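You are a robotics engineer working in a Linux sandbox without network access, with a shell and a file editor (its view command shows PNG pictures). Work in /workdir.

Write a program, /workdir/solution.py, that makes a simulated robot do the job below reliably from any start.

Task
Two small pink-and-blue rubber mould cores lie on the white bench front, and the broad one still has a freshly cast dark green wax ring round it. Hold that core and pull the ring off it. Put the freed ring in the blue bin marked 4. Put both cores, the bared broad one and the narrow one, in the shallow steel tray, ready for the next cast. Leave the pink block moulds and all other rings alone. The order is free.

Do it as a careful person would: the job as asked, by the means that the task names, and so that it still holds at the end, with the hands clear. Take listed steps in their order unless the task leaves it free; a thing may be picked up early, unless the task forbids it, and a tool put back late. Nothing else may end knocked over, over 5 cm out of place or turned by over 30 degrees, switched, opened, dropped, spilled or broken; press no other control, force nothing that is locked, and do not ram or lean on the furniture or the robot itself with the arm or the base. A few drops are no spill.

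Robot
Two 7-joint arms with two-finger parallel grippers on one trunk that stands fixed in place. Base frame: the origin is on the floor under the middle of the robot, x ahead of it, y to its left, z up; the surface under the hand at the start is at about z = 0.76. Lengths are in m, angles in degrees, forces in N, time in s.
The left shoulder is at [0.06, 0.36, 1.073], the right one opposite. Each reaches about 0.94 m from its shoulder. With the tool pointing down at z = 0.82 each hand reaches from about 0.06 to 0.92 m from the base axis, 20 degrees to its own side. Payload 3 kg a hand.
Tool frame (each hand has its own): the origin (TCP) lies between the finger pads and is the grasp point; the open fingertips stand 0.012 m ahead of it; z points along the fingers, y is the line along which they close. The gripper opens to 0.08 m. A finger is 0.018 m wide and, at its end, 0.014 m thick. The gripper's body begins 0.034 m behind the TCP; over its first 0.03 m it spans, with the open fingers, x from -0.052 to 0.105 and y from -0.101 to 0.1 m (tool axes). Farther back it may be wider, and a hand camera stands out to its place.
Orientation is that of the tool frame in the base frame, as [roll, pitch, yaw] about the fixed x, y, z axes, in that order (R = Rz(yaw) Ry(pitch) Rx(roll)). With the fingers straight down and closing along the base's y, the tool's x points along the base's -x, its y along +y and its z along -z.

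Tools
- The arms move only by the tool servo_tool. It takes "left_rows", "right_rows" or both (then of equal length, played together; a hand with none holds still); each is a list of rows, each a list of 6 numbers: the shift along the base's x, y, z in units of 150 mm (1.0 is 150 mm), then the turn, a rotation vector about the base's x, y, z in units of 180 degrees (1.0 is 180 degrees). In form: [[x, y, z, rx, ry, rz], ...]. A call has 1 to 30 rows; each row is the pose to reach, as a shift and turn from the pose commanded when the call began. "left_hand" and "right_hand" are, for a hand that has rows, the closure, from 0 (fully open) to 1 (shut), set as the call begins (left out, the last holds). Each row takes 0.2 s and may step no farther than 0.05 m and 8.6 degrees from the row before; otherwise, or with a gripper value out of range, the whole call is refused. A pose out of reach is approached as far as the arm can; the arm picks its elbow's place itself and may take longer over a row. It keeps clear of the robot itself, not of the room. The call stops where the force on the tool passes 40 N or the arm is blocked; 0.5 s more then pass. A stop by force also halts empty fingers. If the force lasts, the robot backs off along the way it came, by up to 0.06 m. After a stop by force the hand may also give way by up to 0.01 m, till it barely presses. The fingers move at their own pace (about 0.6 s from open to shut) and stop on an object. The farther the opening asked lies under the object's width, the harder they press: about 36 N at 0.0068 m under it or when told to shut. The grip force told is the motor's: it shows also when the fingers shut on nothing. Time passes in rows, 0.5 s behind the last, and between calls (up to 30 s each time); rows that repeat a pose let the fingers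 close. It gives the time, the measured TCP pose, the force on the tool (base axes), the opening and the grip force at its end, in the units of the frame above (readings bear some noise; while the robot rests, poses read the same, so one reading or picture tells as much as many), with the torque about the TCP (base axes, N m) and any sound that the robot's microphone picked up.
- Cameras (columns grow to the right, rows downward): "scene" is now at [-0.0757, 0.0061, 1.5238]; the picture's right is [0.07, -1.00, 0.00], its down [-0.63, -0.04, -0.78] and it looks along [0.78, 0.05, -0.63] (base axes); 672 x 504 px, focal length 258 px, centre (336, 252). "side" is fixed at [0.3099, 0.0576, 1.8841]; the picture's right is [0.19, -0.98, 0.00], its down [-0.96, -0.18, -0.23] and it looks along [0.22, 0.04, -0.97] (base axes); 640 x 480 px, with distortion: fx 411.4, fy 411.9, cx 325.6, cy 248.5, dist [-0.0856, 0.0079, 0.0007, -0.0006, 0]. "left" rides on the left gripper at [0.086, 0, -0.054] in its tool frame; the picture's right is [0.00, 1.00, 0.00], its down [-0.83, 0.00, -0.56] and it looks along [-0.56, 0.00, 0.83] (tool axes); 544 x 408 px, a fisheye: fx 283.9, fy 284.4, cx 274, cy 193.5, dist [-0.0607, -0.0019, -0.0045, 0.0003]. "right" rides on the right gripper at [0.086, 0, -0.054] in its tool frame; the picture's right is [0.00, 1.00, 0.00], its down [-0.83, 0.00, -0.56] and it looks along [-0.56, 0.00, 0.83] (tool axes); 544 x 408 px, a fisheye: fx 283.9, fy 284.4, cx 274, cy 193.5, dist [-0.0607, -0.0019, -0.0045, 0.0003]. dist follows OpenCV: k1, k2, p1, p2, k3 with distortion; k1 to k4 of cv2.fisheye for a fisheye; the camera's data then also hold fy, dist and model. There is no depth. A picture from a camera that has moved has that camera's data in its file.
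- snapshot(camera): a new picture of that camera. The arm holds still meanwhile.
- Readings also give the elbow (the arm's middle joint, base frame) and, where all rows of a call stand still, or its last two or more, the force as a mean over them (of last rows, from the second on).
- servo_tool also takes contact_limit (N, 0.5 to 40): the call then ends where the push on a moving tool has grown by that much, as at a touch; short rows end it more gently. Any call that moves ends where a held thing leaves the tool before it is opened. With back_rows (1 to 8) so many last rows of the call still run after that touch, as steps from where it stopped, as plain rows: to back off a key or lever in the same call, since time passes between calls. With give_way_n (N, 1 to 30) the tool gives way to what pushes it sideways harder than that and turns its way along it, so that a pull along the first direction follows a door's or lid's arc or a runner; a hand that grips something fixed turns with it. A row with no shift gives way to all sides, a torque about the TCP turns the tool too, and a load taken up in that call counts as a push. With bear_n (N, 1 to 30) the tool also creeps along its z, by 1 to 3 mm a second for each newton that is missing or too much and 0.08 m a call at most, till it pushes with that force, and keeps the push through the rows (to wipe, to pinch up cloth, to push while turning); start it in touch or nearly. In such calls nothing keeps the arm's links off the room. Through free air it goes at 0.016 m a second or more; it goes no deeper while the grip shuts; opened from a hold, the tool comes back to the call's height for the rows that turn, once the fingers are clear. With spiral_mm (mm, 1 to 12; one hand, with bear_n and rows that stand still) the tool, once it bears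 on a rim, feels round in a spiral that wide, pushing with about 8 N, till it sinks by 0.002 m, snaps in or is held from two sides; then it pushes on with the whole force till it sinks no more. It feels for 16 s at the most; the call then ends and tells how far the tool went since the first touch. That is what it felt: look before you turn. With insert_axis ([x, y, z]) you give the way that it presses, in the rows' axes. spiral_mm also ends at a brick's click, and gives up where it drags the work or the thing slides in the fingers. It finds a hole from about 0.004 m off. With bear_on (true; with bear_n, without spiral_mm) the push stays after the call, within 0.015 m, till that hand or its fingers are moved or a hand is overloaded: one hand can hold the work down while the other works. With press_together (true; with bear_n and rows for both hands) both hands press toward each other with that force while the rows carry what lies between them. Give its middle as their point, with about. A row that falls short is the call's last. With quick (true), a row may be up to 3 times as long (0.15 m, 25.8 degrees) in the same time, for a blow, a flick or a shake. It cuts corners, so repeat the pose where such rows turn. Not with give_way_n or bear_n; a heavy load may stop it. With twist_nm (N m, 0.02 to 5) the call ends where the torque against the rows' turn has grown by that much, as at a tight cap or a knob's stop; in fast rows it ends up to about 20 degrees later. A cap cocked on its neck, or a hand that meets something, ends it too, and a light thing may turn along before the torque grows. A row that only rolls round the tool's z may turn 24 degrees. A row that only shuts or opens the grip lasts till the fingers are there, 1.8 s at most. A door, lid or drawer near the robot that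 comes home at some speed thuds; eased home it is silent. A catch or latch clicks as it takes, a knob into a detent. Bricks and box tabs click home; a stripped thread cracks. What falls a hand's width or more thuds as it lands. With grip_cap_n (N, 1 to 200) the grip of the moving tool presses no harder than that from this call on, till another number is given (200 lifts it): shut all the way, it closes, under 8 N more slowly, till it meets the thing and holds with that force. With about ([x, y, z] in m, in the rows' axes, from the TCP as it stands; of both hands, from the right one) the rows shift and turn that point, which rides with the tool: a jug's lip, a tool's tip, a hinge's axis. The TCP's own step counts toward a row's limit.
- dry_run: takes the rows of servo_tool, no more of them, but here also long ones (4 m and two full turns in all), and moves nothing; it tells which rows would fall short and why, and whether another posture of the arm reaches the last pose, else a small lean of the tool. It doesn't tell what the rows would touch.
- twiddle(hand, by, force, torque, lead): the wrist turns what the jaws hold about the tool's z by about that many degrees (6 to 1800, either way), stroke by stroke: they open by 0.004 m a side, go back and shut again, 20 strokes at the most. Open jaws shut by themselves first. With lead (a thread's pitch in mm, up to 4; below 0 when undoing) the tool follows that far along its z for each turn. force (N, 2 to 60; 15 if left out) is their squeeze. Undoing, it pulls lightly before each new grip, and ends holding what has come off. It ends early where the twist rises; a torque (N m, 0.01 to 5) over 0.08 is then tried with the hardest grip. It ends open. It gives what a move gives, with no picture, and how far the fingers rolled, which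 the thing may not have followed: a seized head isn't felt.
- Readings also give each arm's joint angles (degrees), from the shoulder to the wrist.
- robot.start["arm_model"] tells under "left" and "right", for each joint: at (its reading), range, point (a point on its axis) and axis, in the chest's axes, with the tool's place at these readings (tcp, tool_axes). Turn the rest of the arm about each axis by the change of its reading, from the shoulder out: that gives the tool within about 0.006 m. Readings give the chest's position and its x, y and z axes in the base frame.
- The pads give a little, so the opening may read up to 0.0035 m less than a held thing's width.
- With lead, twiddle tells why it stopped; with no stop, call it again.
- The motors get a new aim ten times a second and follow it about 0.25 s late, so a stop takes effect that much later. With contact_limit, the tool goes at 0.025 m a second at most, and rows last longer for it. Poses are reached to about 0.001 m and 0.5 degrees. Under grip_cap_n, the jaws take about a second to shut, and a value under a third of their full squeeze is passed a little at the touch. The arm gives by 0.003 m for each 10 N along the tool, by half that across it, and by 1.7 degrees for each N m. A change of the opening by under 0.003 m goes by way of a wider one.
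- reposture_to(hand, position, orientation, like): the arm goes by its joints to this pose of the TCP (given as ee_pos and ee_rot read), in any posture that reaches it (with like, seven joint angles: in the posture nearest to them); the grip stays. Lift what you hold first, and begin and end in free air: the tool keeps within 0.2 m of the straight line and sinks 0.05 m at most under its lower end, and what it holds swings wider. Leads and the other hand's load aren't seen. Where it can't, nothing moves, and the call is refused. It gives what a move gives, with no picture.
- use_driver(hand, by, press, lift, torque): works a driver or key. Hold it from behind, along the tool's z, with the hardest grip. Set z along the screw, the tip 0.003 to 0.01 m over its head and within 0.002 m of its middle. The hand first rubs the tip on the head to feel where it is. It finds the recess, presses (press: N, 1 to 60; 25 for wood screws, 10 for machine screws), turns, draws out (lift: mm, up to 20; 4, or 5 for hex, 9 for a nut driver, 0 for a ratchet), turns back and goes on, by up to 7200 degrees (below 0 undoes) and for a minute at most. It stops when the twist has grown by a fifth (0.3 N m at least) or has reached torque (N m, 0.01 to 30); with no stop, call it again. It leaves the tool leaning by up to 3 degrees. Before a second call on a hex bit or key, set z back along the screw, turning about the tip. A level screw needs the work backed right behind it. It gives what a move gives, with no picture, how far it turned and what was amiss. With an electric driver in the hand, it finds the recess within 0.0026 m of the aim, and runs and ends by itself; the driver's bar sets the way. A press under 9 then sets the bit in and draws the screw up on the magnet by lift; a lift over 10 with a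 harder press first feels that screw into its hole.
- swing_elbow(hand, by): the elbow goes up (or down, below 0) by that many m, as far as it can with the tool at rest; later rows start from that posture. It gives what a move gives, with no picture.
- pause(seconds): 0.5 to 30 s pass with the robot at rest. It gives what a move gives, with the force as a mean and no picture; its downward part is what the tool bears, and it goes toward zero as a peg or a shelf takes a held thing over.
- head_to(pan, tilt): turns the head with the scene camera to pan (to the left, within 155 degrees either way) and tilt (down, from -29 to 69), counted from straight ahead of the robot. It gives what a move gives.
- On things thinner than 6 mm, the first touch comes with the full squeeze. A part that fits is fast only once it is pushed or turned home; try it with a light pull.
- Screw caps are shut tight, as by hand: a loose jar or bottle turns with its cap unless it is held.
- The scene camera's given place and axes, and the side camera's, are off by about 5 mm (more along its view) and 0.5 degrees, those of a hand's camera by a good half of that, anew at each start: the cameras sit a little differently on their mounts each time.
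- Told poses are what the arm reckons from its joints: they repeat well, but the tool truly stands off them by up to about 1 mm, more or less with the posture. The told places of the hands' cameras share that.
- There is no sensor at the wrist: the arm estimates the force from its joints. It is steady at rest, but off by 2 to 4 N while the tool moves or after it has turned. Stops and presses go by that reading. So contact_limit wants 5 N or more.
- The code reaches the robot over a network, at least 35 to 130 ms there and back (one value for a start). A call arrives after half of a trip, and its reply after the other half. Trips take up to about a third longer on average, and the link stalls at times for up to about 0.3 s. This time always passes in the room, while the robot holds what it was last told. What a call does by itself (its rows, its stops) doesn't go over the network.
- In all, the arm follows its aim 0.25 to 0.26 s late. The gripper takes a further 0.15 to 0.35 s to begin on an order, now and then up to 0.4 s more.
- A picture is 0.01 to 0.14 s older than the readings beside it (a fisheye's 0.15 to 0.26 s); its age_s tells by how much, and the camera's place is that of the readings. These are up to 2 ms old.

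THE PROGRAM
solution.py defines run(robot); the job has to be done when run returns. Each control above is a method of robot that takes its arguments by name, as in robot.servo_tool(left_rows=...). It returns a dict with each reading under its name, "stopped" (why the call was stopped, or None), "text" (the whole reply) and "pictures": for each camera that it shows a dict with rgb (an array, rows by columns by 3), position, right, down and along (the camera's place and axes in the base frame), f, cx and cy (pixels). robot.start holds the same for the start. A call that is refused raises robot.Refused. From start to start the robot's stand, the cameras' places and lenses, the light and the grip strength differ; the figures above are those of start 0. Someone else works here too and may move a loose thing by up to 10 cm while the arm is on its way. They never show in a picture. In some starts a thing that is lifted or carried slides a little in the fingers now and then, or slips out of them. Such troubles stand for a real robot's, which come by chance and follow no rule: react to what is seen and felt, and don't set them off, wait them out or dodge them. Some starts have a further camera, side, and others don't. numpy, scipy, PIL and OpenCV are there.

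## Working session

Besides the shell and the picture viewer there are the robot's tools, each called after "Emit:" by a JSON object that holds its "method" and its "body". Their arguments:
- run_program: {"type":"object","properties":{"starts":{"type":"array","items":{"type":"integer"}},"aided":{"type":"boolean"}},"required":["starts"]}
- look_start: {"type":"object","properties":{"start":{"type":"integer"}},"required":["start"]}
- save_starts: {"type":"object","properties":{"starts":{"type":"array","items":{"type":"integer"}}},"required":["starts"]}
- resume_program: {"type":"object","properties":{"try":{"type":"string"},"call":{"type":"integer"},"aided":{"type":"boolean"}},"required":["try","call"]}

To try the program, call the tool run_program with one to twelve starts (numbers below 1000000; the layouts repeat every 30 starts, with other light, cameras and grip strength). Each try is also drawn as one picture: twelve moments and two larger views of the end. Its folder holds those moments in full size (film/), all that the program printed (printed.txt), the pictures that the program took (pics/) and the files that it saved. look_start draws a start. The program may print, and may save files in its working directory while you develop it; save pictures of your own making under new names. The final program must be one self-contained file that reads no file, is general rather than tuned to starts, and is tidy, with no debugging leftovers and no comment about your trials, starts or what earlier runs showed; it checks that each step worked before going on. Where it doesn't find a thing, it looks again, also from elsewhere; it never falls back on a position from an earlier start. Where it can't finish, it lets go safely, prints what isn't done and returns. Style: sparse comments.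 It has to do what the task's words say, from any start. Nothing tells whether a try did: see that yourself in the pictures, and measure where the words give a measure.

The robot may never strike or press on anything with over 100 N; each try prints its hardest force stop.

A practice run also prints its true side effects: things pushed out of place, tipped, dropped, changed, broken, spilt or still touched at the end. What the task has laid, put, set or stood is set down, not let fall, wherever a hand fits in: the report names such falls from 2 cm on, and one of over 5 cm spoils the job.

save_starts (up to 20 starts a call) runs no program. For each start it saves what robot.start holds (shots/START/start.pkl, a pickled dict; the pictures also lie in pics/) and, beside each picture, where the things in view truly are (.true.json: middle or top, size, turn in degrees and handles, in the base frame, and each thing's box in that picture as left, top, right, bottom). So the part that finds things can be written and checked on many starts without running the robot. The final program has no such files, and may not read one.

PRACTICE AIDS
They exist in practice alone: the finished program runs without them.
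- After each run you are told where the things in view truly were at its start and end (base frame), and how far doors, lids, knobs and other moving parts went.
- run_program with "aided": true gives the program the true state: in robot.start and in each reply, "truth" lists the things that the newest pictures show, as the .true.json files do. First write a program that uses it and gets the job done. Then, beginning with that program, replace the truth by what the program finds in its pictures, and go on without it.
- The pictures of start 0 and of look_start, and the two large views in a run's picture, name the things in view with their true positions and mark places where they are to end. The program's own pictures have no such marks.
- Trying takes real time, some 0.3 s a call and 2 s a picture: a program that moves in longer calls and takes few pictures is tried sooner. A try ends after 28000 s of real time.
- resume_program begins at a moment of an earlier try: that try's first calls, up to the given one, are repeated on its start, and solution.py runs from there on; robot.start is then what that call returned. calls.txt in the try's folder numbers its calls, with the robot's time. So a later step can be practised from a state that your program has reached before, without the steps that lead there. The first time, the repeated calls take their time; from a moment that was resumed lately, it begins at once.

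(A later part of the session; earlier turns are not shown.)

```bash
cd /workdir; cat src/a_base.py src/b_colour.py src/c_things.py src/d_places.py
```

```text
"""Pull a wax ring off its mould core, put the ring in bin 4 and both cores in the steel tray."""
import itertools
from dataclasses import dataclass, replace
from functools import cached_property, partial

import cv2
import numpy as np
from scipy import ndimage, optimize
from scipy.spatial.transform import Rotation

X, Y, Z = np.eye(3)
MM = 0.001
BENCH_Z = 0.76
SIDE = {"left": 1, "right": -1}
OTHER = {"left": "right", "right": "left"}


class Trouble(Exception):
    """A step did not work; it uses up that many of a thing's tries."""
    weight = 1


class NotFound(Trouble):
    weight = 3


def attempt(action, *arguments, **options):
    try:
        action(*arguments, **options)
    except Trouble as trouble:
        print(f"Setback: {trouble}.")


# ---------------------------------------------------------------- geometry

def unit(v):
    v = np.asarray(v, float)
    return v / max(np.linalg.norm(v), 1e-12)


def turn(axis, degrees):
    return Rotation.from_rotvec(unit(axis) * np.radians(degrees)).as_matrix()


def frame(z, y):
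    z = unit(z)
    y = unit(y - z * (y @ z))
    return np.column_stack([np.cross(y, z), y, z])


def heading(v):
    return float(np.degrees(np.arctan2(v[1], v[0])))


def wrap(degrees, period=360):
    return (degrees + period / 2) % period - period / 2


def at_height(p, z):
    return np.array([p[0], p[1], z])


def apart(p, q):
    return float(np.hypot(p[0] - q[0], p[1] - q[1]))


def polish(cost, start, steps, calls=400):
    start, steps = np.asarray(start, float), np.asarray(steps, float)
    simplex = np.vstack([np.zeros(len(start)), np.eye(len(start))])
    found = optimize.minimize(lambda v: cost(start + v * steps), simplex[0], method="Nelder-Mead",
                              options=dict(initial_simplex=simplex, xatol=0.03, fatol=1e9, maxfev=calls))
    return start + found.x * steps, float(found.fun)


DOWN = frame(-Z, Y)
CAMERA_AT = np.array([0.086, 0.0, -0.054])


# ---------------------------------------------------------------- pictures

class View:
    """A picture with its camera model; mount is the camera's offset in the base frame."""

    def __init__(self, picture, mount=0.0):
        self.rgb = np.asarray(picture["rgb"], np.float32)
        self.origin = np.asarray(picture["position"], float) + mount
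        self.axes = np.array([picture["right"], picture["down"], picture["along"]], float)
        self.focal = np.array([picture["f"], picture.get("fy", picture["f"])])
        self.centre = np.array([picture["cx"], picture["cy"]])
        self.lens = picture["dist"] if picture.get("model") == "fisheye" else None
        self.smooth = cv2.GaussianBlur(self.rgb, (0, 0), 0.8)
        self.gradients = {}

    @cached_property
    def balanced(self):
        """The picture with the colour cast of its grey parts taken out."""
        pixels = self.smooth[::3, ::3].reshape(-1, 3)
        top, low = pixels.max(1), pixels.min(1)
        grey = pixels[(top < 245) & (low > 30) & (top - low < 0.25 * top)]
        if len(grey) < 50:
            return self.smooth
        return self.smooth / np.median(grey / grey.mean(1, keepdims=True), 0)

    @cached_property
    def colours(self):
        """How pink, blue and wax green each pixel is, from 0 to 1."""
        lost_in_glare = ramp(self.smooth, 235, 252) * np.maximum(self.smooth - self.smooth[..., 1:2] - 15, 0)
        r, g, b = np.moveaxis(self.balanced + lost_in_glare, 2, 0)
        pink = ramp(excess(r, g), 0.09, 0.19) * ramp(excess(b, g), -0.02, 0.04)
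        blue = ramp(excess(b, r), 0.12, 0.30) * ramp(excess(b, g), 0.02, 0.08)
        wax = ramp(excess(g, b), 0.05, 0.13) * ramp(excess(g, r), -0.05, -0.01) * ramp(excess(g, r), 0.2, 0.12)
        return np.dstack([pink, blue, wax]).astype(np.float32)

    def slopes(self, blur):
        if blur not in self.gradients:
            tone = cv2.GaussianBlur(np.log(self.rgb.mean(2) + 20), (0, 0), blur)
            self.gradients[blur] = np.dstack(np.gradient(tone)[::-1]) * np.float32(blur)
        return self.gradients[blur]

    def stretch(self, angle):
        k, s = self.lens, angle * angle
        return 1 + s * (k[0] + s * (k[1] + s * (k[2] + s * k[3])))

    def project(self, points):
        q = (np.asarray(points) - self.origin) @ self.axes.T
        if self.lens is None:
            return self.centre + self.focal * q[..., :2] / np.maximum(q[..., 2:], 1e-3)
        radius = np.hypot(q[..., 0], q[..., 1]) + 1e-12
        angle = np.minimum(np.arctan2(radius, q[..., 2]), 1.5)
        return self.centre + self.focal * q[..., :2] * (angle * self.stretch(angle) / radius)[..., None]

    def rays(self, pixels):
        q = (np.asarray(pixels, float) - self.centre) / self.focal
        radius = np.linalg.norm(q, axis=-1, keepdims=True) + 1e-12
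        angle = np.arctan(radius)
        for _ in range(0 if self.lens is None else 12):
            angle = np.minimum(radius / self.stretch(angle), 1.5)
        return np.concatenate([q / radius * np.sin(angle), np.cos(angle)], -1) @ self.axes

    def on_plane(self, pixels, level, normal=Z):
        rays = self.rays(pixels)
        slope = rays @ normal
        reach = (level - self.origin @ normal) / np.where(np.abs(slope) < 1e-6, 1e-6, slope)
        return self.origin + rays * np.where(reach > 0, reach, 50.0)[..., None]

    def sample(self, image, points, outside=0.0):
        pixels = self.project(points).astype(np.float32)
        flat = pixels.reshape(-1, 2)
        padded = np.pad(flat, ((0, -len(flat) % 512), (0, 0))).reshape(-1, 512, 2)
        values = cv2.remap(image, padded, None, cv2.INTER_LINEAR, borderValue=(outside,) * 4)
        values = values.reshape((-1,) + image.shape[2:])[:len(flat)]
        return values.reshape(pixels.shape[:-1] + image.shape[2:])

    def scale(self, point):
        """Metres per pixel at a point."""
        return float(np.linalg.norm(point - self.origin) / self.focal[0])


def crossing(lines):
    """The point nearest to lines given as (origin, direction), and its largest distance from them."""
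    across = [np.eye(3) - np.outer(d, d) for _, d in lines]
    point = np.linalg.lstsq(sum(across), sum(a @ o for a, (o, _) in zip(across, lines)), rcond=None)[0]
    return point, max(np.linalg.norm(a @ (point - o)) for a, (o, _) in zip(across, lines))


def blobs(mask, least):
    """The pixels (column, row) of each connected patch of a mask."""
    labels, _ = ndimage.label(mask, np.ones((3, 3)))
    for number, box in enumerate(ndimage.find_objects(labels), 1):
        rows, columns = np.nonzero(labels[box] == number)
        if len(rows) >= least:
            yield np.column_stack([columns + box[1].start, rows + box[0].start])


def ramp(value, low, high):
    return np.clip((value - low) / (high - low), 0, 1)


def excess(a, b):
    return (a - b) / (a + b + 12)


def camera_mount(pictures):
    """How far a hand camera sits off its told place (tool axes), from the edges of the open finger pads."""
    nominal = dict(position=CAMERA_AT, right=Y, down=[-0.8268, 0, -0.5625], along=[-0.5625, 0, 0.8268])
    views = [View({**picture, **nominal}) for picture in pictures]
    dark, light = [], []
    for side, t in itertools.product((-1, 1), np.linspace(0, 1, 8)):
        for edge, out in (([10.7, side * 48.4, 5.9 - 12 * t], side * 0.6 * Y),
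                          ([10.7, side * (40 + 7 * t), 7.9], 0.8 * Z)):
            dark.append((edge - out) * MM)
            light.append((edge + out) * MM)

    def contrast(offsets):
        offsets = np.atleast_2d(offsets)[:, None]
        total = 0
        for view in views:
            grey = np.sqrt(view.smooth.mean(2))
            pad = view.sample(grey, dark - offsets)
            total += np.sqrt(np.maximum(view.sample(grey, light - offsets) - pad, 0)).mean(1) - 0.3 * pad.std(1)
        return total

    grid = np.array(list(itertools.product(np.arange(-9, 9.1, 0.9) * MM, repeat=3)))
    return polish(lambda offset: -contrast(offset)[0], grid[np.argmax(contrast(grid))], [0.5 * MM] * 3)[0]


# ---------------------------------------------------------------- the cores and the ring
# A core's x runs from its pink end to its blue end, and y along the ring's sprue.

PINK, BLUE, WAX, PLAIN = (255, 0, 0), (0, 255, 0), (0, 0, 255), (0, 0, 0)
RING_SEAT = 10 * MM * X


def section(x, wide, thick, bevel):
    return [(x, i * y, k * z) for i in (-1, 1) for k in (-1, 1)
            for y, z in ((wide, thick - bevel), (wide - bevel, thick))]


def piece(colour, *sections):
    return colour, np.array([point for s in sections for point in section(*s)]) * MM


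def ring_pieces():
    def cut(angle):
        signet = (1 - np.cos(angle)) / 2
        half, outer = 1.7 + 2.6 * signet ** 3, 11 + 2.3 * min(1, 1.5 * signet ** 6)
        return [(x, r * np.cos(angle), r * np.sin(angle)) for x in (-half, half) for r in (9.5, outer)]

    angles = np.linspace(0, 2 * np.pi, 13)
    band = [cut(a) + cut(b) for a, b in zip(angles, angles[1:])]
    sprue = [[(x, y, z) for y in ends for _, x, z in section(0, r, r, 0.55 * r)]
             for ends, r in (((11, 24), 1.0), ((24, 36.5), 1.0), ((36.5, 40), 1.8))]
    return [(WAX, np.array(points) * MM) for points in band + sprue]


SHAPES = {
    "ring": ring_pieces(),
    "broad": [piece(PINK, (-16, 5.3, 5.3, 0.5), (-11.2, 5.3, 5.3, 0.5)),
              piece(PINK, (-11.2, 7, 4.9, 1), (-4.1, 8.4, 5.4, 1)),
              piece(PLAIN, (-4.1, 8.4, 5.4, 1), (-1.2, 8.4, 5.4, 1)),
              piece(BLUE, (-1.2, 8.4, 5.4, 1.5), (4, 8.6, 5.2, 2)),
              piece(BLUE, (4, 8.6, 5.2, 2), (14, 8.6, 5.2, 2), (16, 7.6, 4.2, 2))],
    "narrow": [piece(PINK, (-16, 4.8, 4.9, 0.5), (-10.4, 4.8, 4.9, 0.5)),
               piece(PINK, (-10.4, 7, 5.6, 1), (1.3, 7, 5.6, 1)),
               piece(PLAIN, (1.3, 7, 5.6, 1), (5.8, 7, 5.6, 1)),
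               piece(BLUE, (5.8, 5.2, 4.4, 1.5), (9, 4.8, 4.4, 1.5), (16, 1.2, 1.2, 0.5))],
}
SHAPES["cast"] = SHAPES["broad"] + [(colour, points + RING_SEAT) for colour, points in SHAPES["ring"]]
ON_END = [turn(Y, 90), turn(Y, -90)]
RESTS = {
    "ring": [turn(Y, 90), turn(X, -12), turn(X, 90)],
    "broad": [np.eye(3), turn(X, 90)] + ON_END,
    "narrow": [np.eye(3), turn(X, 90), turn(Y, -90)],
    "cast": [turn(Y, -16) @ turn(X, roll) for roll in (0, 180, 90)] + ON_END,
}
MIDDLE = {"ring": 4 * MM * Y, "cast": 2 * MM * (X + Y), "broad": MM * X, "narrow": -3 * MM * X}
CORES = ("cast", "broad", "narrow")
NAMES = {"ring": "wax ring", "broad": "broad core", "narrow": "narrow core", "cast": "core with the ring"}

# How far a first guess may be off: three shifts in mm, three turns in degrees.
LYING = np.array([20, 20, 0.5, 2, 2, 40])
LYING_ANYWHERE = np.array([20, 20, 10, 8, 8, 40])
PINCHED = np.array([2.5, 1, 2.5, 5, 6, 2])


@dataclass(eq=False)
class Thing:
    kind: str
    position: np.ndarray
    axes: np.ndarray
    match: float = 0.0

    def pieces(self):
        return [(colour, self.position + points @ self.axes.T) for colour, points in SHAPES[self.kind]]

    def points(self):
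        return np.vstack([points for _, points in self.pieces()])

    def bottom(self):
        return float(self.points()[:, 2].min())

    def at(self, local):
        return self.position + self.axes @ local

    def out_of(self, position, axes):
        """From a frame's coordinates into those that the frame is given in."""
        return replace(self, position=position + axes @ self.position, axes=axes @ self.axes)

    def into(self, position, axes):
        return self.out_of(-axes.T @ position, axes.T)


def bulky(view, scale):
    """Where a view shows pink or blue far too large for a core: moulds and bins."""
    mask = np.zeros(view.colours.shape, np.uint8)
    for channel in (0, 1):
        solid = ndimage.binary_opening(view.colours[..., channel] > 0.3, np.ones((3, 3)))
        for pixels in blobs(solid, 800 * (MM / scale) ** 2):
            mask[pixels[:, 1], pixels[:, 0], channel] = 1
    return cv2.dilate(mask, np.ones((5, 5), np.uint8)).astype(np.float32)


class Patch:
    """The colours of a view round a point, to be compared with drawings of a thing among other, known pieces."""

    def __init__(self, view, point, reach=48 * MM, among=()):
        self.view, self.among = view, list(among)
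        scale = view.scale(point)
        self.zoom = min(1.0, scale / (0.75 * MM))
        self.size = int(2 * reach / scale * self.zoom) + 2
        self.corner = view.project(point) - reach / scale
        warp = np.column_stack([np.eye(2), -self.corner]) * self.zoom
        self.weight = cv2.warpAffine(1 - bulky(view, scale), warp, (self.size,) * 2)
        self.seen = cv2.warpAffine(view.colours, warp, (self.size,) * 2) * self.weight

    def draw(self, thing):
        pieces = thing.pieces() + self.among
        points = np.vstack([p for _, p in pieces])
        ends = np.cumsum([0] + [len(p) for _, p in pieces])
        pixels = (((self.view.project(points) - self.corner) * self.zoom * 3 + 1) * 16).astype(np.int32)
        depths = np.add.reduceat(np.linalg.norm(points - self.view.origin, axis=1), ends[:-1]) / np.diff(ends)
        sheet = np.zeros((3 * self.size, 3 * self.size, 3), np.uint8)
        for i in np.argsort(-depths):
            cv2.fillConvexPoly(sheet, cv2.convexHull(pixels[ends[i]:ends[i + 1]]), pieces[i][0], cv2.LINE_8, 4)
        return cv2.blur(sheet, (3, 3))[1::3, 1::3] * self.weight / 255

    def misfit(self, thing, blur):
        return cv2.GaussianBlur(self.draw(thing) - self.seen, (0, 0), blur)[::2, ::2].ravel()

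    def overlap(self, thing):
        """What the drawing and the picture have in common on and near the thing, and what they could have."""
        drawn, seen = (cv2.GaussianBlur(image, (0, 0), 1.2) for image in (self.draw(thing), self.seen))
        near = cv2.dilate((drawn.max(2) > 0.1).astype(np.uint8), np.ones((11, 11), np.uint8)) > 0
        return np.array([2 * (drawn * seen).sum(), (drawn ** 2).sum() + (seen[near] ** 2).sum() + 1])


def fit(guess, patches, leeway, about=None, blurs=(3, 3, 2, 1.5, 1, 1)):
    """The pose near a guess that agrees best with the pictures; about is the frame in which the leeway counts."""
    pivot, basis = about or (guess.position, np.eye(3))
    local = guess.into(pivot, basis)

    def posed(x):
        return local.out_of(pivot + basis @ x[:3] * MM, basis @ Rotation.from_rotvec(np.radians(x[3:])).as_matrix())

    def misfit(x, blur):
        return np.concatenate([patch.misfit(posed(x), blur) for patch in patches] + [x / leeway / blur])

    x = np.zeros(6)
    for blur in blurs:
        steps = np.diag([0.5, 0.5, 0.5, 2, 2, 2]) * blur
        here = misfit(x, blur)
        slopes = np.array([(misfit(x + step, blur) - misfit(x - step, blur)) / 2 for step in steps])
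        change = -steps @ np.linalg.solve(slopes @ slopes.T + 0.01 * np.eye(6), slopes @ here)
        x = min((x + share * change for share in (0, 0.5, 1, 2)), key=lambda v: (misfit(v, blur) ** 2).sum())
    common, possible = sum(patch.overlap(posed(x)) for patch in patches)
    return replace(posed(x), match=float(common / possible))


def best_of(things, patches, blur=1.2):
    return sorted(things, key=lambda thing: sum((patch.misfit(thing, blur) ** 2).sum() for patch in patches))


def identify(views, point, kinds, leeway, among=()):
    """Which of the kinds lies at a point, and how."""
    patches = [Patch(view, point, among=among) for view in views]

    def guesses(kind):
        rounds = ([turn(Z, yaw) @ rest for yaw in range(0, 360, 15)] for rest in RESTS[kind])
        return best_of([best_of([Thing(kind, point - axes @ MIDDLE[kind], axes) for axes in turns], patches, 2.5)[0]
                        for turns in rounds], patches, 2.5)

    point = fit(guesses(kinds[0])[0], patches, leeway, blurs=(3, 2)).at(MIDDLE[kinds[0]])
    fits = [fit(guess, patches, leeway, blurs=(3, 2, 1)) for kind in kinds for guess in guesses(kind)[:2]]
    return fit(best_of(fits, patches)[0], patches, leeway / 2, blurs=(1, 1))


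def things_at(views, point, kinds, leeway):
    """What lies at a point: one thing or, where one doesn't account for the colours, two that touch."""
    first = identify(views, point, kinds, leeway)
    if first.match > 0.85 and apart(first.at(MIDDLE[first.kind]), point) < 7 * MM:
        return [first]
    around = [identify(views, point + turn(Z, angle) @ X * 14 * MM, kinds, leeway) for angle in range(0, 360, 60)]
    best, *rest = best_of([first] + around, [Patch(view, point, 60 * MM) for view in views])
    beside = [other.position for other in rest if apart(other.position, best.position) > 12 * MM and other.match > 0.75]
    things = [best] + [identify(views, place, kinds, leeway, best.pieces()) for place in beside[:1]]
    return [thing for thing in things if thing.match > 0.75]


def sightings(view, kind, level=BENCH_Z):
    """Points just over a level where a view shows a small patch in the colours of that kind."""
    scale = (view.origin[2] - level) / view.focal[0] * 1.15
    small = view.colours * (1 - bulky(view, scale)) > 0.4
    mask = small[..., 2] if kind == "ring" else small[..., :2].any(2)
    gap = np.ones((int(8 * MM / scale) + 2,) * 2, np.uint8)
    for pixels in blobs(cv2.dilate(mask.astype(np.uint8), gap), 1):
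        pink, blue, _ = (view.colours[pixels[:, 1], pixels[:, 0]] > 0.3).sum(0)
        fitting = blue < 0.2 * len(pixels) if kind == "ring" else min(pink, blue) >= 2
        pixels = pixels[mask[pixels[:, 1], pixels[:, 0]]]
        point = view.on_plane(pixels.mean(0), level + 6 * MM)
        area = len(pixels) * (view.scale(point) / MM) ** 2
        if fitting and 35 < area < 1100 and view.scale(point) < 1.5 * MM:
            yield point


def mould_points(views, around):
    """Points that fill the pink moulds near a place: the columns that show pink from the bench upward."""
    steps = np.arange(-0.15, 0.15, 5 * MM)
    grid = np.stack(np.meshgrid(around[0] + steps, around[1] + steps, BENCH_Z + np.arange(6, 61, 6) * MM), -1)
    shown = []
    for view in views:
        pink = cv2.erode(bulky(view, view.scale(around))[..., 0], np.ones((3, 3), np.uint8))
        solid = ndimage.binary_fill_holes(cv2.morphologyEx(pink, cv2.MORPH_CLOSE, np.ones((9, 9), np.uint8)))
        shown.append(view.sample(solid.astype(np.float32) * 2 - 1, grid))
    filled = (np.min(shown, 0) > -0.5) & (np.max(shown, 0) > 0.5)
    return grid[np.logical_and.accumulate(filled, 2)]


# ---------------------------------------------------------------- the tray and the bin

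TRAY_HALF = np.array([53.0, 78.0]) * MM
TRAY_RIM, TRAY_FLOOR = 16 * MM, 3 * MM
BIN_LABEL = np.array([91.0, -1.0, 81.0]) * MM
BIN_INSIDE = np.array([88.0, 57.0]) * MM
BIN_FLOOR = 4 * MM
LABEL_AREA = 46 * MM * 19.5 * MM
DIGITS = {
    0: [[(2, -16), (-6, -10), (-9, 6), (-2, 15), (6, 8), (9, -8), (2, -16)]],
    1: [[(2.5, -15), (-2.5, 15)]],
    2: [[(-5, -12), (3, -15), (8, -8), (3, 1), (-9, 12), (8, 12)]],
    3: [[(-5, -13), (4, -16), (8, -9), (-1, -2), (7, 5), (1, 15), (-9, 12)]],
    4: [[(1.5, -17), (-7, -5), (-8.5, 1), (-4, 4), (7, 3)], [(9, -7), (7, 4), (4, 15)]],
    5: [[(9, -16), (-2, -15), (-4, -6), (5, 1), (6, 9), (-3, 16), (-11, 12)]],
    6: [[(6, -16), (-5, -6), (-9, 8), (-2, 15), (7, 8), (3, -1), (-7, 3)]],
    7: [[(-7, -15), (9, -15), (-4, 15)]],
    8: [[(2, -16), (-5, -10), (6, 7), (-2, 15), (-9, 8), (8, -10), (2, -16)]],
    9: [[(3.6, 0.6), (-3, 2.4), (-9, -1), (-5, -13), (4, -17), (7.4, -11), (0, 15)]],
}


@dataclass
class Vessel:
    """The tray or a bin: the middle of its foot and its axes. A bin's x runs from its open front to its back."""
    foot: np.ndarray
    axes: np.ndarray
    score: float

    def at(self, local):
        return self.foot + np.asarray(local) @ self.axes.T

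    def local(self, points):
        return (points - self.foot) @ self.axes

    def margin(self, points, half):
        """How far the outermost of the points lies inside the walls."""
        return float((half - np.abs(self.local(points)[..., :2])).min())


def edge_strength(view, starts, ends, blur=1.0):
    """How clearly each straight edge shows in a view, from 0 to 1; edges out of the picture give 0."""
    t = np.linspace(0.08, 0.92, 14)[:, None]
    points = starts[..., None, :] * (1 - t) + ends[..., None, :] * t
    along = np.gradient(view.project(points), axis=-2)
    along /= np.linalg.norm(along, axis=-1, keepdims=True) + 1e-9
    slope = view.sample(view.slopes(blur), points)
    across = np.abs(slope[..., 0] * along[..., 1] - slope[..., 1] * along[..., 0])
    clear = np.maximum(across - np.abs((slope * along).sum(-1)), 0)
    return (clear / (clear + 0.04)).mean(-1)


def placed(points, poses):
    """Points moved by each of the level poses (x, y, z, yaw)."""
    poses = np.atleast_2d(poses)
    turns = Rotation.from_euler("z", poses[:, 3:], degrees=True).as_matrix()
    return poses[:, None, :3] + np.einsum("nij,kj->nki", turns, points)


def find_tray(view, around, radius):
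    """The steel tray: a colourless rectangle of its size with all four rims showing."""
    corners = np.array([[-1, -1, 0], [1, -1, 0], [1, 1, 0], [-1, 1, 0]]) * np.append(TRAY_HALF, 0)

    def score(poses, blur):
        sides = np.max([edge_strength(view, c, np.roll(c, -1, 1), blur)
                        for c in (placed(corners + np.sign(corners) * grow * MM, poses) for grow in (-2, 0, 2))], 0)
        return np.prod(sides, 1) ** 0.25

    steps = np.arange(-radius, radius, 6 * MM)
    spots = np.array([(around[0] + x, around[1] + y, BENCH_Z + TRAY_RIM) for x in steps for y in steps])
    picture = view.balanced
    grey = (np.ptp(picture, axis=2) < 0.2 * picture.max(2)) & (picture.max(2) > 45)
    plain = (grey | (view.smooth.min(2) > 220)).astype(np.float32)
    inner = np.array([(x, y, 0) for x in (-0.03, 0, 0.03) for y in (-0.03, 0, 0.03)])
    spots = spots[view.sample(plain, spots[:, None] + inner).mean(1) > 0.85]
    if not len(spots):
        return None
    rough = []
    for yaw in range(-90, 90, 5):
        poses = np.column_stack([spots, np.full(len(spots), yaw)])
        outline = placed(corners, poses)
        scores = np.prod(edge_strength(view, outline, np.roll(outline, -1, 1), 2.5), 1)
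        rough.append((scores.max(), poses[scores.argmax()]))
    rough.sort(key=lambda r: -r[0])
    pose, cost = min((polish(lambda p: -score([p[0], p[1], start[2], p[2]], 1.0)[0], start[[0, 1, 3]],
                             [3 * MM, 3 * MM, 2], 120) for _, start in rough[:6]), key=lambda r: r[1])
    note('tray', pose, -cost)  # dev
    return Vessel(at_height(pose, BENCH_Z), turn(Z, wrap(pose[2], 180)), -cost)


def find_labels(view):
    """Pale rectangles stuck on blue, each as (rough place, upright picture of its face)."""
    r, _, b = np.moveaxis(view.balanced, 2, 0)
    blueness = cv2.GaussianBlur(excess(b, r), (0, 0), 0.7)
    taken = []
    for level in (0.12, 0.06, 0.2):
        holes = ndimage.binary_fill_holes(blueness > level) & (blueness <= level)
        for pixels in blobs(ndimage.binary_opening(ndimage.binary_fill_holes(holes), np.ones((3, 3))), 120):
            if len(pixels) > 6000 or any(np.linalg.norm(pixels.mean(0) - p) < 8 for p in taken):
                continue
            ray = view.rays(pixels.mean(0))
            middle, facing = view.origin + ray, unit(at_height(ray, 0))
            right = np.cross(facing, Z)
            spread = view.on_plane(pixels, middle @ facing, facing) - middle
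            u = spread @ right
            shear = np.polyfit(u, spread[:, 2], 1)[0]
            v = spread[:, 2] - shear * u
            width, height = u.std() * 12 ** 0.5, v.std() * 12 ** 0.5
            filled = np.mean((np.abs(u) < 0.53 * width) & (np.abs(v) < 0.55 * height))
            if 1.4 * height < width < 3 * height and filled > 0.93:
                taken.append(pixels.mean(0))
                u, v = np.meshgrid(np.linspace(-0.5, 0.5, 92) * width, np.linspace(0.5, -0.5, 42) * height)
                face = middle + u[..., None] * right + (v + shear * u)[..., None] * Z
                place = view.origin + ray * np.sqrt(LABEL_AREA / (width * height))
                yield place, view.sample(view.rgb[..., :2].mean(2), face)


def read_digit(face):
    """The single digit that a label's face matches best, and the match from 0 to 1."""
    ink = np.ascontiguousarray(-face[4:-4, 16:-16], np.float32)
    best = (0.0, None)
    for digit, wide, tall in itertools.product(DIGITS, (0.9, 1.1), (0.92, 1.05)):
        sheet = np.zeros((44, 72), np.uint8)
        strokes = [((np.array(s) * (wide, tall) + (36, 22)) * 16).astype(np.int32) for s in DIGITS[digit]]
        cv2.polylines(sheet, strokes, False, 255, 2, cv2.LINE_AA, 4)
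        for blur in (1.5, 2.5, 4.0):
            drawn = cv2.GaussianBlur(sheet.astype(np.float32), (0, 0), blur)
            match = float(cv2.matchTemplate(drawn, ink, cv2.TM_CCOEFF_NORMED).max())
            if match > best[0]:
                best = (match, digit)
    return best[1], best[0]


def labels_with(digit, view):
    """Rough places of the labels that bear a digit, the best match first."""
    read = [(*read_digit(face), place) for place, face in find_labels(view)]
    return [place for d, match, place in sorted(read, key=lambda r: -r[1]) if d == digit and match > 0.85]


def bin_edges():
    edges = [((94, -58, 103), (94, 58, 103)), ((-94, -58, 32), (-94, 58, 32)), ((-97, -64, 0), (-97, 64, 0)),
             ((91, -55, 4), (91, 55, 4))]
    for side in (-1, 1):
        for y in (59.5 * side, 67.5 * side):
            edges += [((-94, y, 32), (-39, y, 101)), ((-39, y, 102), (93, y, 103))]
        edges += [((91, -24, 81 + 10 * side), (91, 22, 81 + 10 * side)),
                  ((91, 23 * side - 1, 71), (91, 23 * side - 1, 91)),
                  ((-96, 67 * side, 0), (-94, 67 * side, 32)), ((0, 59 * side, 4), (91, 59 * side, 4))]
    return np.array(edges, float).swapaxes(0, 1) * MM


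def bin_score(views, poses, blur=1.0):
    """How clearly the edges of a bin show, for level poses of its label."""
    starts, ends = bin_edges() - BIN_LABEL
    return np.mean([edge_strength(v, placed(starts, poses), placed(ends, poses), blur) for v in views], (0, 2))


def refit_bin(views, rough):
    start = np.append(rough.at(BIN_LABEL), heading(rough.axes[:, 0]))
    for blur in (2.0, 1.0):
        start, cost = polish(lambda pose: -bin_score(views, pose, blur)[0], start, [2 * MM, MM, MM, 0.7], 120)
    axes = turn(Z, start[3])
    return Vessel(start[:3] - axes @ BIN_LABEL, axes, -cost)


def fit_bin(views, label):
    """The open-fronted bin that has this label, as placed by the last view, inside its back wall."""
    sight = unit(label - views[-1].origin)
    poses = np.array([(*(label + sight * d * MM), yaw) for d in range(-72, 40, 4) for yaw in range(-45, 46)])
    rough = [Vessel(pose[:3] - turn(Z, pose[3]) @ BIN_LABEL, turn(Z, pose[3]), 0.0)
             for pose in poses[np.argsort(-bin_score(views, poses, 2.5))[:4]]]
    return max((refit_bin(views, guess) for guess in rough), key=lambda found: found.score)


def bin_contents(view, found):
    """The points of a bin's floor that a view shows covered with wax."""
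    x, y = np.meshgrid(np.arange(-86, 60, 2), np.arange(-54, 55, 2))
    floor = np.column_stack([x.ravel(), y.ravel(), np.full(x.size, 8)]) * MM
    r, _, b = view.sample(view.balanced, found.at(floor)).T
    return floor[(excess(r, b) > -0.2) & (b < 0.68 * np.percentile(b, 70))]


def bin_walls():
    """Points on the upper edges of a bin and of its neighbours, and on the shelf before them."""
    profile = np.vstack([np.linspace((-97, 33), (-40, 104), 16), np.linspace((-40, 104), (40, 104), 8)])
    sides = [(x, side * y, z) for x, z in profile for side in (-1, 1) for y in (58, 70, 90)]
    fronts = [(x, y, z) for y in range(-160, 161, 10) for x, z in ((-97, 34), (-89, 34), (-110, 0), (-125, 0), (-140, 0))]
    return np.array(sides + fronts) * MM
```

```bash
cd /workdir; cat dev.py fault.py f1.py ed.py sm.py pm.py tv.py; ls runs | tail -8
```

```text
# ---- development harness
import pickle as _pk, time as _tm, traceback as _tb
_F = None; _STEP = ['', 0]
def note(*a):
    global _F
    if a[0] == 'STEP': _STEP[:] = [a[1] + ' ' + a[2], 0]
    if _F is None: _F = open('log.txt', 'w')
    print(*[np.round(x, 4) if isinstance(x, (np.ndarray, float)) else x for x in a], file=_F, flush=True)
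def tell(t):
    return f"{t.kind} m={t.match:.2f} {t.position.round(4)} ypr={Rotation.from_matrix(t.axes).as_euler('ZYX', degrees=True).round()} bot={t.bottom():.4f}"
_KEEP = ('broad mould core', 'narrow mould core', 'freshly cast wax ring')
class Logger:
    def __init__(s, r):
        s.r = r; s.start = r.start; s.Refused = r.Refused; s.n = 0; s.T = {}; s.truth(r.start); s.last = r.start
        s.faults = list(pick_fault()) if 'pick_fault' in globals() else []
        if 'pick_fault' in globals(): note('FAULTS', s.faults, _os.getcwd())
    def truth(s, o):
        for t in o.get('truth') or []:
            p = t.get('centre') or t.get('top'); k = t['name']
            if sum(u['name'] == k for u in o['truth']) > 1 or k in ('wax ring', 'ring mould', 'mould top'): continue
            new = (p, t.get('yaw'), t.get('tilt'))
            if k in s.T and (np.abs(np.subtract(s.T[k][0], p)).max() > 0.0015) or (k not in s.T and k in _KEEP):
                note('      T', k, *new, t.get('foot_top_z'))
            elif k in s.T: continue
            s.T[k] = new
    def __getattr__(s, name):
        f = getattr(s.r, name)
        def call(**k):
            s.n += 1
            _STEP[1] += name == 'servo_tool'
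            if s.faults and name == 'servo_tool' and tuple(_STEP) == s.faults[0][0]:
                _, h, share, more = s.faults.pop(0)
                key = 'left_rows' if 'left_rows' in k else 'right_rows'
                rows = np.array(k[key]); cut = int(len(rows) * share)
                if cut:
                    f(**{**k, key: rows[:cut].tolist()})
                    b = rows[cut - 1]
                    k[key] = [np.append(r[:3] - b[:3], (Rotation.from_rotvec(r[3:] * np.pi) * Rotation.from_rotvec(b[3:] * np.pi).inv()).as_rotvec() / np.pi).tolist() for r in rows[cut:]]
                f(**{h + '_rows': [[0.0] * 6], h + '_hand': float(np.clip(1 - (s.last[h + '_gripper_width'] + more) / 0.08, 0, 1))})
                q = f(**{h + '_rows': [[0.0] * 6], h + '_hand': 1.0})
                note('  FAULT', h, q[h + '_ee_pos'], q[h + '_gripper_width'], q.get('sound'))
            o = f(**k)
            if name == 'snapshot':
                if 'spoil' in globals(): spoil(o['pictures'][k['camera']], k['camera'])
                _pk.dump({**o, 'readings': {a: b for a, b in s.last.items() if a.startswith(('left_', 'right_'))}}, open('p%03d.pkl' % s.n, 'wb')); note('  #%d snap' % s.n, k['camera'])
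            elif name == 'pause':
                s.last = o
                if o.get('sound') or o['stopped']: note('  pause', o.get('sound'), o['stopped'])
            elif name == 'dry_run':
                if 'short' in o['text']: note('  dry', o['text'][:200])
            elif 'left_ee_pos' in o:
                s.last = o
                h = k.get('hand') or ('left' if 'left_rows' in k else 'right')
                note('  #%d' % s.n, name[:5], h[0], len(k.get(h + '_rows', [])), 't', o['clock'], o[h + '_ee_pos'], np.round(o[h + '_ee_rot']).astype(int).tolist(), 'F', o[h + '_force'], 'w', o['left_gripper_width'], o['right_gripper_width'], 'q', np.round(o[h + '_joint angles']).astype(int).tolist(), (o['stopped'] or '').replace('the force on the tool changed by as much as was asked', 'TOUCH').split(';')[0], *[v for a, v in o.items() if 'sound' in a or 'heard' in a])
            s.truth(o)
            return o
        return call
_run = run
def print(*a, **k):
    import builtins
    builtins.print(*a, **k)
    if not k: note('PRINT', *a)
def run(robot):
    try: _run(Logger(robot))
    except Exception:
        note(_tb.format_exc()); raise

# ---- fault injection (development only)
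import os as _os
FAULTS = {}
def pick_fault():
    import re
    m = re.search(r'start(\d+)', _os.getcwd())
    if m: return FAULTS.get(int(m[1]), [])
    for k in sorted(FAULTS):
        try:
            _os.mkdir('/tmp/fault_%d' % k); return FAULTS[k]
        except FileExistsError: pass
    return []
FAULTS.update({210: [(('ring bin_ring', 1), 'left', 0.7, 0.008)], 211: [(('ring bin_ring', 2), 'left', 0, 0.008)], 212: [(('ring bin_ring', 3), 'left', 0.5, 0.008)],
 213: [(('narrow tray_core', 1), 'right', 0.6, 0.008), (('broad tray_core', 2), 'right', 0.5, 0.01)], 214: [(('narrow tray_core', 1), 'right', 0.75, 0.008), (('cast pull_ring', 3), 'right', 0.5, 0.014)]})
def edit(name, *pairs):
    f=f'/workdir/{name}' if name.endswith('.py') else __import__('glob').glob(f'/workdir/src/{name}_*.py')[0]
    s=open(f).read()
    for p in pairs:
        if len(p)==2:
            assert s.count(p[0])==1,(s.count(p[0]),p[0])
            s=s.replace(*p)
        else:
            a=s.index(p[0]);b=s.index(p[1],a) if p[1] else len(s)
            s=s[:a]+p[2]+s[b:]
    open(f,'w').write(s)
import sys,glob,re
for d in sorted(glob.glob(f'/workdir/runs/{sys.argv[1]}_start*'),key=lambda d:int(d.split('start')[1])):
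    print('=====',d.split('/')[-1])
    L=open(d+'/log.txt').read().split('\n')
    pat=sys.argv[2] if len(sys.argv)>2 else 'PRINT|stopped|refused|dry|Error|pause'
    for l in L:
        if re.search(pat,l): print(l[:int(sys.argv[3]) if len(sys.argv)>3 else 260])
import sys,pickle,numpy as np,cv2
from PIL import Image
out,cols=sys.argv[1],int(sys.argv[2])
ims=[]
for a in sys.argv[3:]:
    d,n=a.split(':')
    for k in n.split(','):
        o=pickle.load(open(f'/workdir/runs/{d}/p{int(k):03d}.pkl','rb'))
        im=np.ascontiguousarray(list(o['pictures'].values())[0]['rgb']).astype(np.uint8).copy()
        cv2.putText(im,f'{d}:{k}',(5,15),0,0.5,(255,255,0),1)
        ims.append(im)
while len(ims)%cols: ims.append(np.zeros_like(ims[0]))
Image.fromarray(np.vstack([np.hstack(ims[i:i+cols]) for i in range(0,len(ims),cols)])).save(out)
import re,numpy as np,geo,pickle
import solution as S
S.note=lambda *a:None
CA=np.array([[0,1,0],[-0.8268,0,-0.5625],[-0.5625,0,0.8268]])
def arr(s): return np.array([float(x) for x in s.replace(',',' ').split()])
def view(d,n):
    L=open(d+'/log.txt').read()
    o=pickle.load(open(d+'/p%03d.pkl'%n,'rb')); (h,p),=o['pictures'].items()
    m=arr(re.search(r'mount %s \[(.*?)\]'%h,L)[1]); v=S.View(p)
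    return S.View(p,v.axes.T@CA@m)
016_start206
016_start207
017_start206
017_start210
017_start211
017_start212
017_start213
017_start214
```

```bash
cd /workdir; awk '/FAULT /{p=1} p' runs/017_start210/log.txt | grep -v 'snap' | cut -c1-210 | head -70
```

```text
  FAULT left [0.579, 0.0275, 0.9732] 0.0 None
  #112 servo l 2 t 150.5 [0.6109, 0.0202, 0.9763] [180, 30, 170] F [0.5, 3.0, 1.2] w 0.0 0.0171 q [25, 15, 5, 122, -38, 19, 54] 
      T freshly cast wax ring [0.662, 0.029, 0.767] 141.0 169 [0.756, 0.777]
PRINT Setback: the wax ring slipped out of the left hand.
STEP broad tray_core right
  #113 servo l 16 t 154.3 [0.3301, 0.4808, 1.1001] [-180, 0, -180] F [0.1, -1.5, 0.0] w 0.0 0.0171 q [0, -52, -20, 156, -16, 75, -8] 
  #114 servo r 9 t 156.7 [0.3975, 0.2174, 0.8996] [180, 0, -180] F [-1.0, 1.2, 0.6] w 0.0 0.0171 q [55, 32, 6, 99, -4, 49, 62] 
      T broad mould core [0.406, 0.217, 0.895] -4.0 74 [0.885, 0.905]
tray [0.3886 0.2197 0.1089] 0.8138
  #118 servo r 4 t 160.3 [0.3874, 0.2439, 0.8239] [180, 0, -180] F [-0.6, -1.3, 1.2] w 0.0 0.0171 q [57, 42, 5, 94, -5, 44, 64] 
      T broad mould core [0.397, 0.244, 0.819] -4.0 74 [0.809, 0.829]
held right broad m=0.99 [0.3968 0.244  0.8195] ypr=[  1. -15.   2.] bot=0.8101 | in hand broad m=0.99 [-0.0093  0.0001  0.0043] ypr=[ 179.   15. -178.] bot=-0.0045 [0.99]
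  #121 servo r 15 t 165.2 [0.3891, 0.244, 0.7829] [180, 0, -180] F [-0.2, 0.6, 0.0] w 0.0 0.0171 q [57, 47, 5, 92, -5, 40, 65] 
      T broad mould core [0.398, 0.244, 0.778] -4.0 74 [0.768, 0.789]
  #122 servo r 9 t 167.5 [0.3892, 0.2442, 0.7765] [180, 0, -180] F [-0.4, -0.3, 2.0] w 0.0 0.0171 q [57, 48, 5, 92, -6, 40, 65] 
      T broad mould core [0.398, 0.244, 0.772] -4.0 74 [0.762, 0.782]
  #123 servo r 1 t 168.7 [0.3891, 0.2432, 0.7763] [-180, 0, -180] F [-0.7, -0.2, -0.2] w 0.0 0.0261 q [57, 48, 5, 92, -6, 41, 65] 
      T broad mould core [0.4, 0.243, 0.769] -180.0 90 [0.763, 0.775]
  #124 servo r 4 t 170.1 [0.3885, 0.2436, 0.8161] [-180, 0, 180] F [-0.9, -0.1, -0.1] w 0.0 0.0261 q [57, 43, 5, 94, -5, 43, 65] 
  #125 servo r 4 t 171.9 [0.3988, 0.2194, 0.8998] [180, 0, 180] F [-0.4, 1.1, -0.6] w 0.0 0.0795 q [54, 32, 6, 99, -4, 49, 62] 
tray [0.3887 0.2174 0.3214] 0.8203
in tray narrow m=0.97 [0.392  0.1951 0.7689] ypr=[ 1. -0. 90.] bot=0.7619 broad m=0.97 [0.3996 0.2431 0.7683] ypr=[1. 0. 1.] bot=0.7627
STEP ring fetch ring
  #128 servo r 8 t 176.7 [0.5911, 0.02, 0.8845] [-180, 0, -180] F [-0.5, 0.4, -1.8] w 0.0 0.0795 q [34, 31, 2, 103, -1, 46, 36] 
glance ring m=0.84 [0.6511 0.0191 0.7663] ypr=[21. 86. 63.] bot=0.7612
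  #131 servo r 3 t 179.3 [0.5988, 0.0636, 0.8502] [180, 0, -180] F [-0.5, 0.2, -0.1] w 0.0 0.0795 q [36, 39, 2, 95, -2, 46, 39] 
  #134 servo r 4 t 181.9 [0.5985, -0.0168, 0.8506] [-180, 0, -180] F [0.7, -0.4, -1.2] w 0.0 0.0795 q [31, 32, 1, 107, -1, 41, 33] 
inspect 2 [0.6607 0.0231 0.7606] ring m=0.94 [0.6537 0.019  0.7633] ypr=[35. 77. 72.] bot=0.7563
grasps [(176.9, 'right', 0.04), (178.0, 'left', 0.04), (185.6, 'left', 0.04), (186.8, 'right', 0.04)] -0.0273
  #138 servo r 14 t 186.4 [0.6223, 0.0128, 0.8513] [-176, -9, -133] F [0.2, 0.2, -2.0] w 0.0 0.0417 q [29, 42, 8, 89, -12, 58, -6] stopped in row 9 (right hand): the force on the tool passed its limit at 40 N (
      T parts bin marked four [0.811, 0.021, 0.864] -101.0 None None
PRINT Setback: the right arm stopped: stopped in row 9 (right hand): the force on the tool passed its limit at 40 N (the readings are from after the stop); the commanded pose is now the measured one.
STEP ring fetch ring
  #139 servo r 9 t 187.4 [0.6174, 0.0169, 0.8627] [-177, -6, -140] F [3.3, -0.7, -1.0] w 0.0 0.0684 q [29, 39, 7, 92, -10, 56, 1] stopped in row 3 (right hand): the force on the tool passed its limit at 50 N (t
PRINT Setback: the right arm stopped: stopped in row 3 (right hand): the force on the tool passed its limit at 50 N (the readings are from after the stop); the commanded pose is now the measured one.
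STEP ring fetch ring
  #140 servo r 8 t 189.6 [0.712, -0.0361, 1.0607] [-180, 20, 171] F [-1.6, -0.5, -0.7] w 0.0 0.0795 q [33, 25, -6, 91, -13, 50, 45] 
new wax 643 991 811 [-0.0102  0.0136  0.008 ]
  #143 servo r 6 t 192.5 [0.562, 0.0284, 1.032] [180, 0, 180] F [0.6, -0.8, -1.5] w 0.0 0.0795 q [35, 17, 3, 102, -1, 60, 38] 
  #144 servo r 17 t 196.5 [0.3301, -0.4792, 1.0997] [-180, 0, 180] F [0.4, 0.2, -1.0] w 0.0 0.0795 q [6, -54, -25, 155, -20, 77, -4] 
PRINT Done.
```

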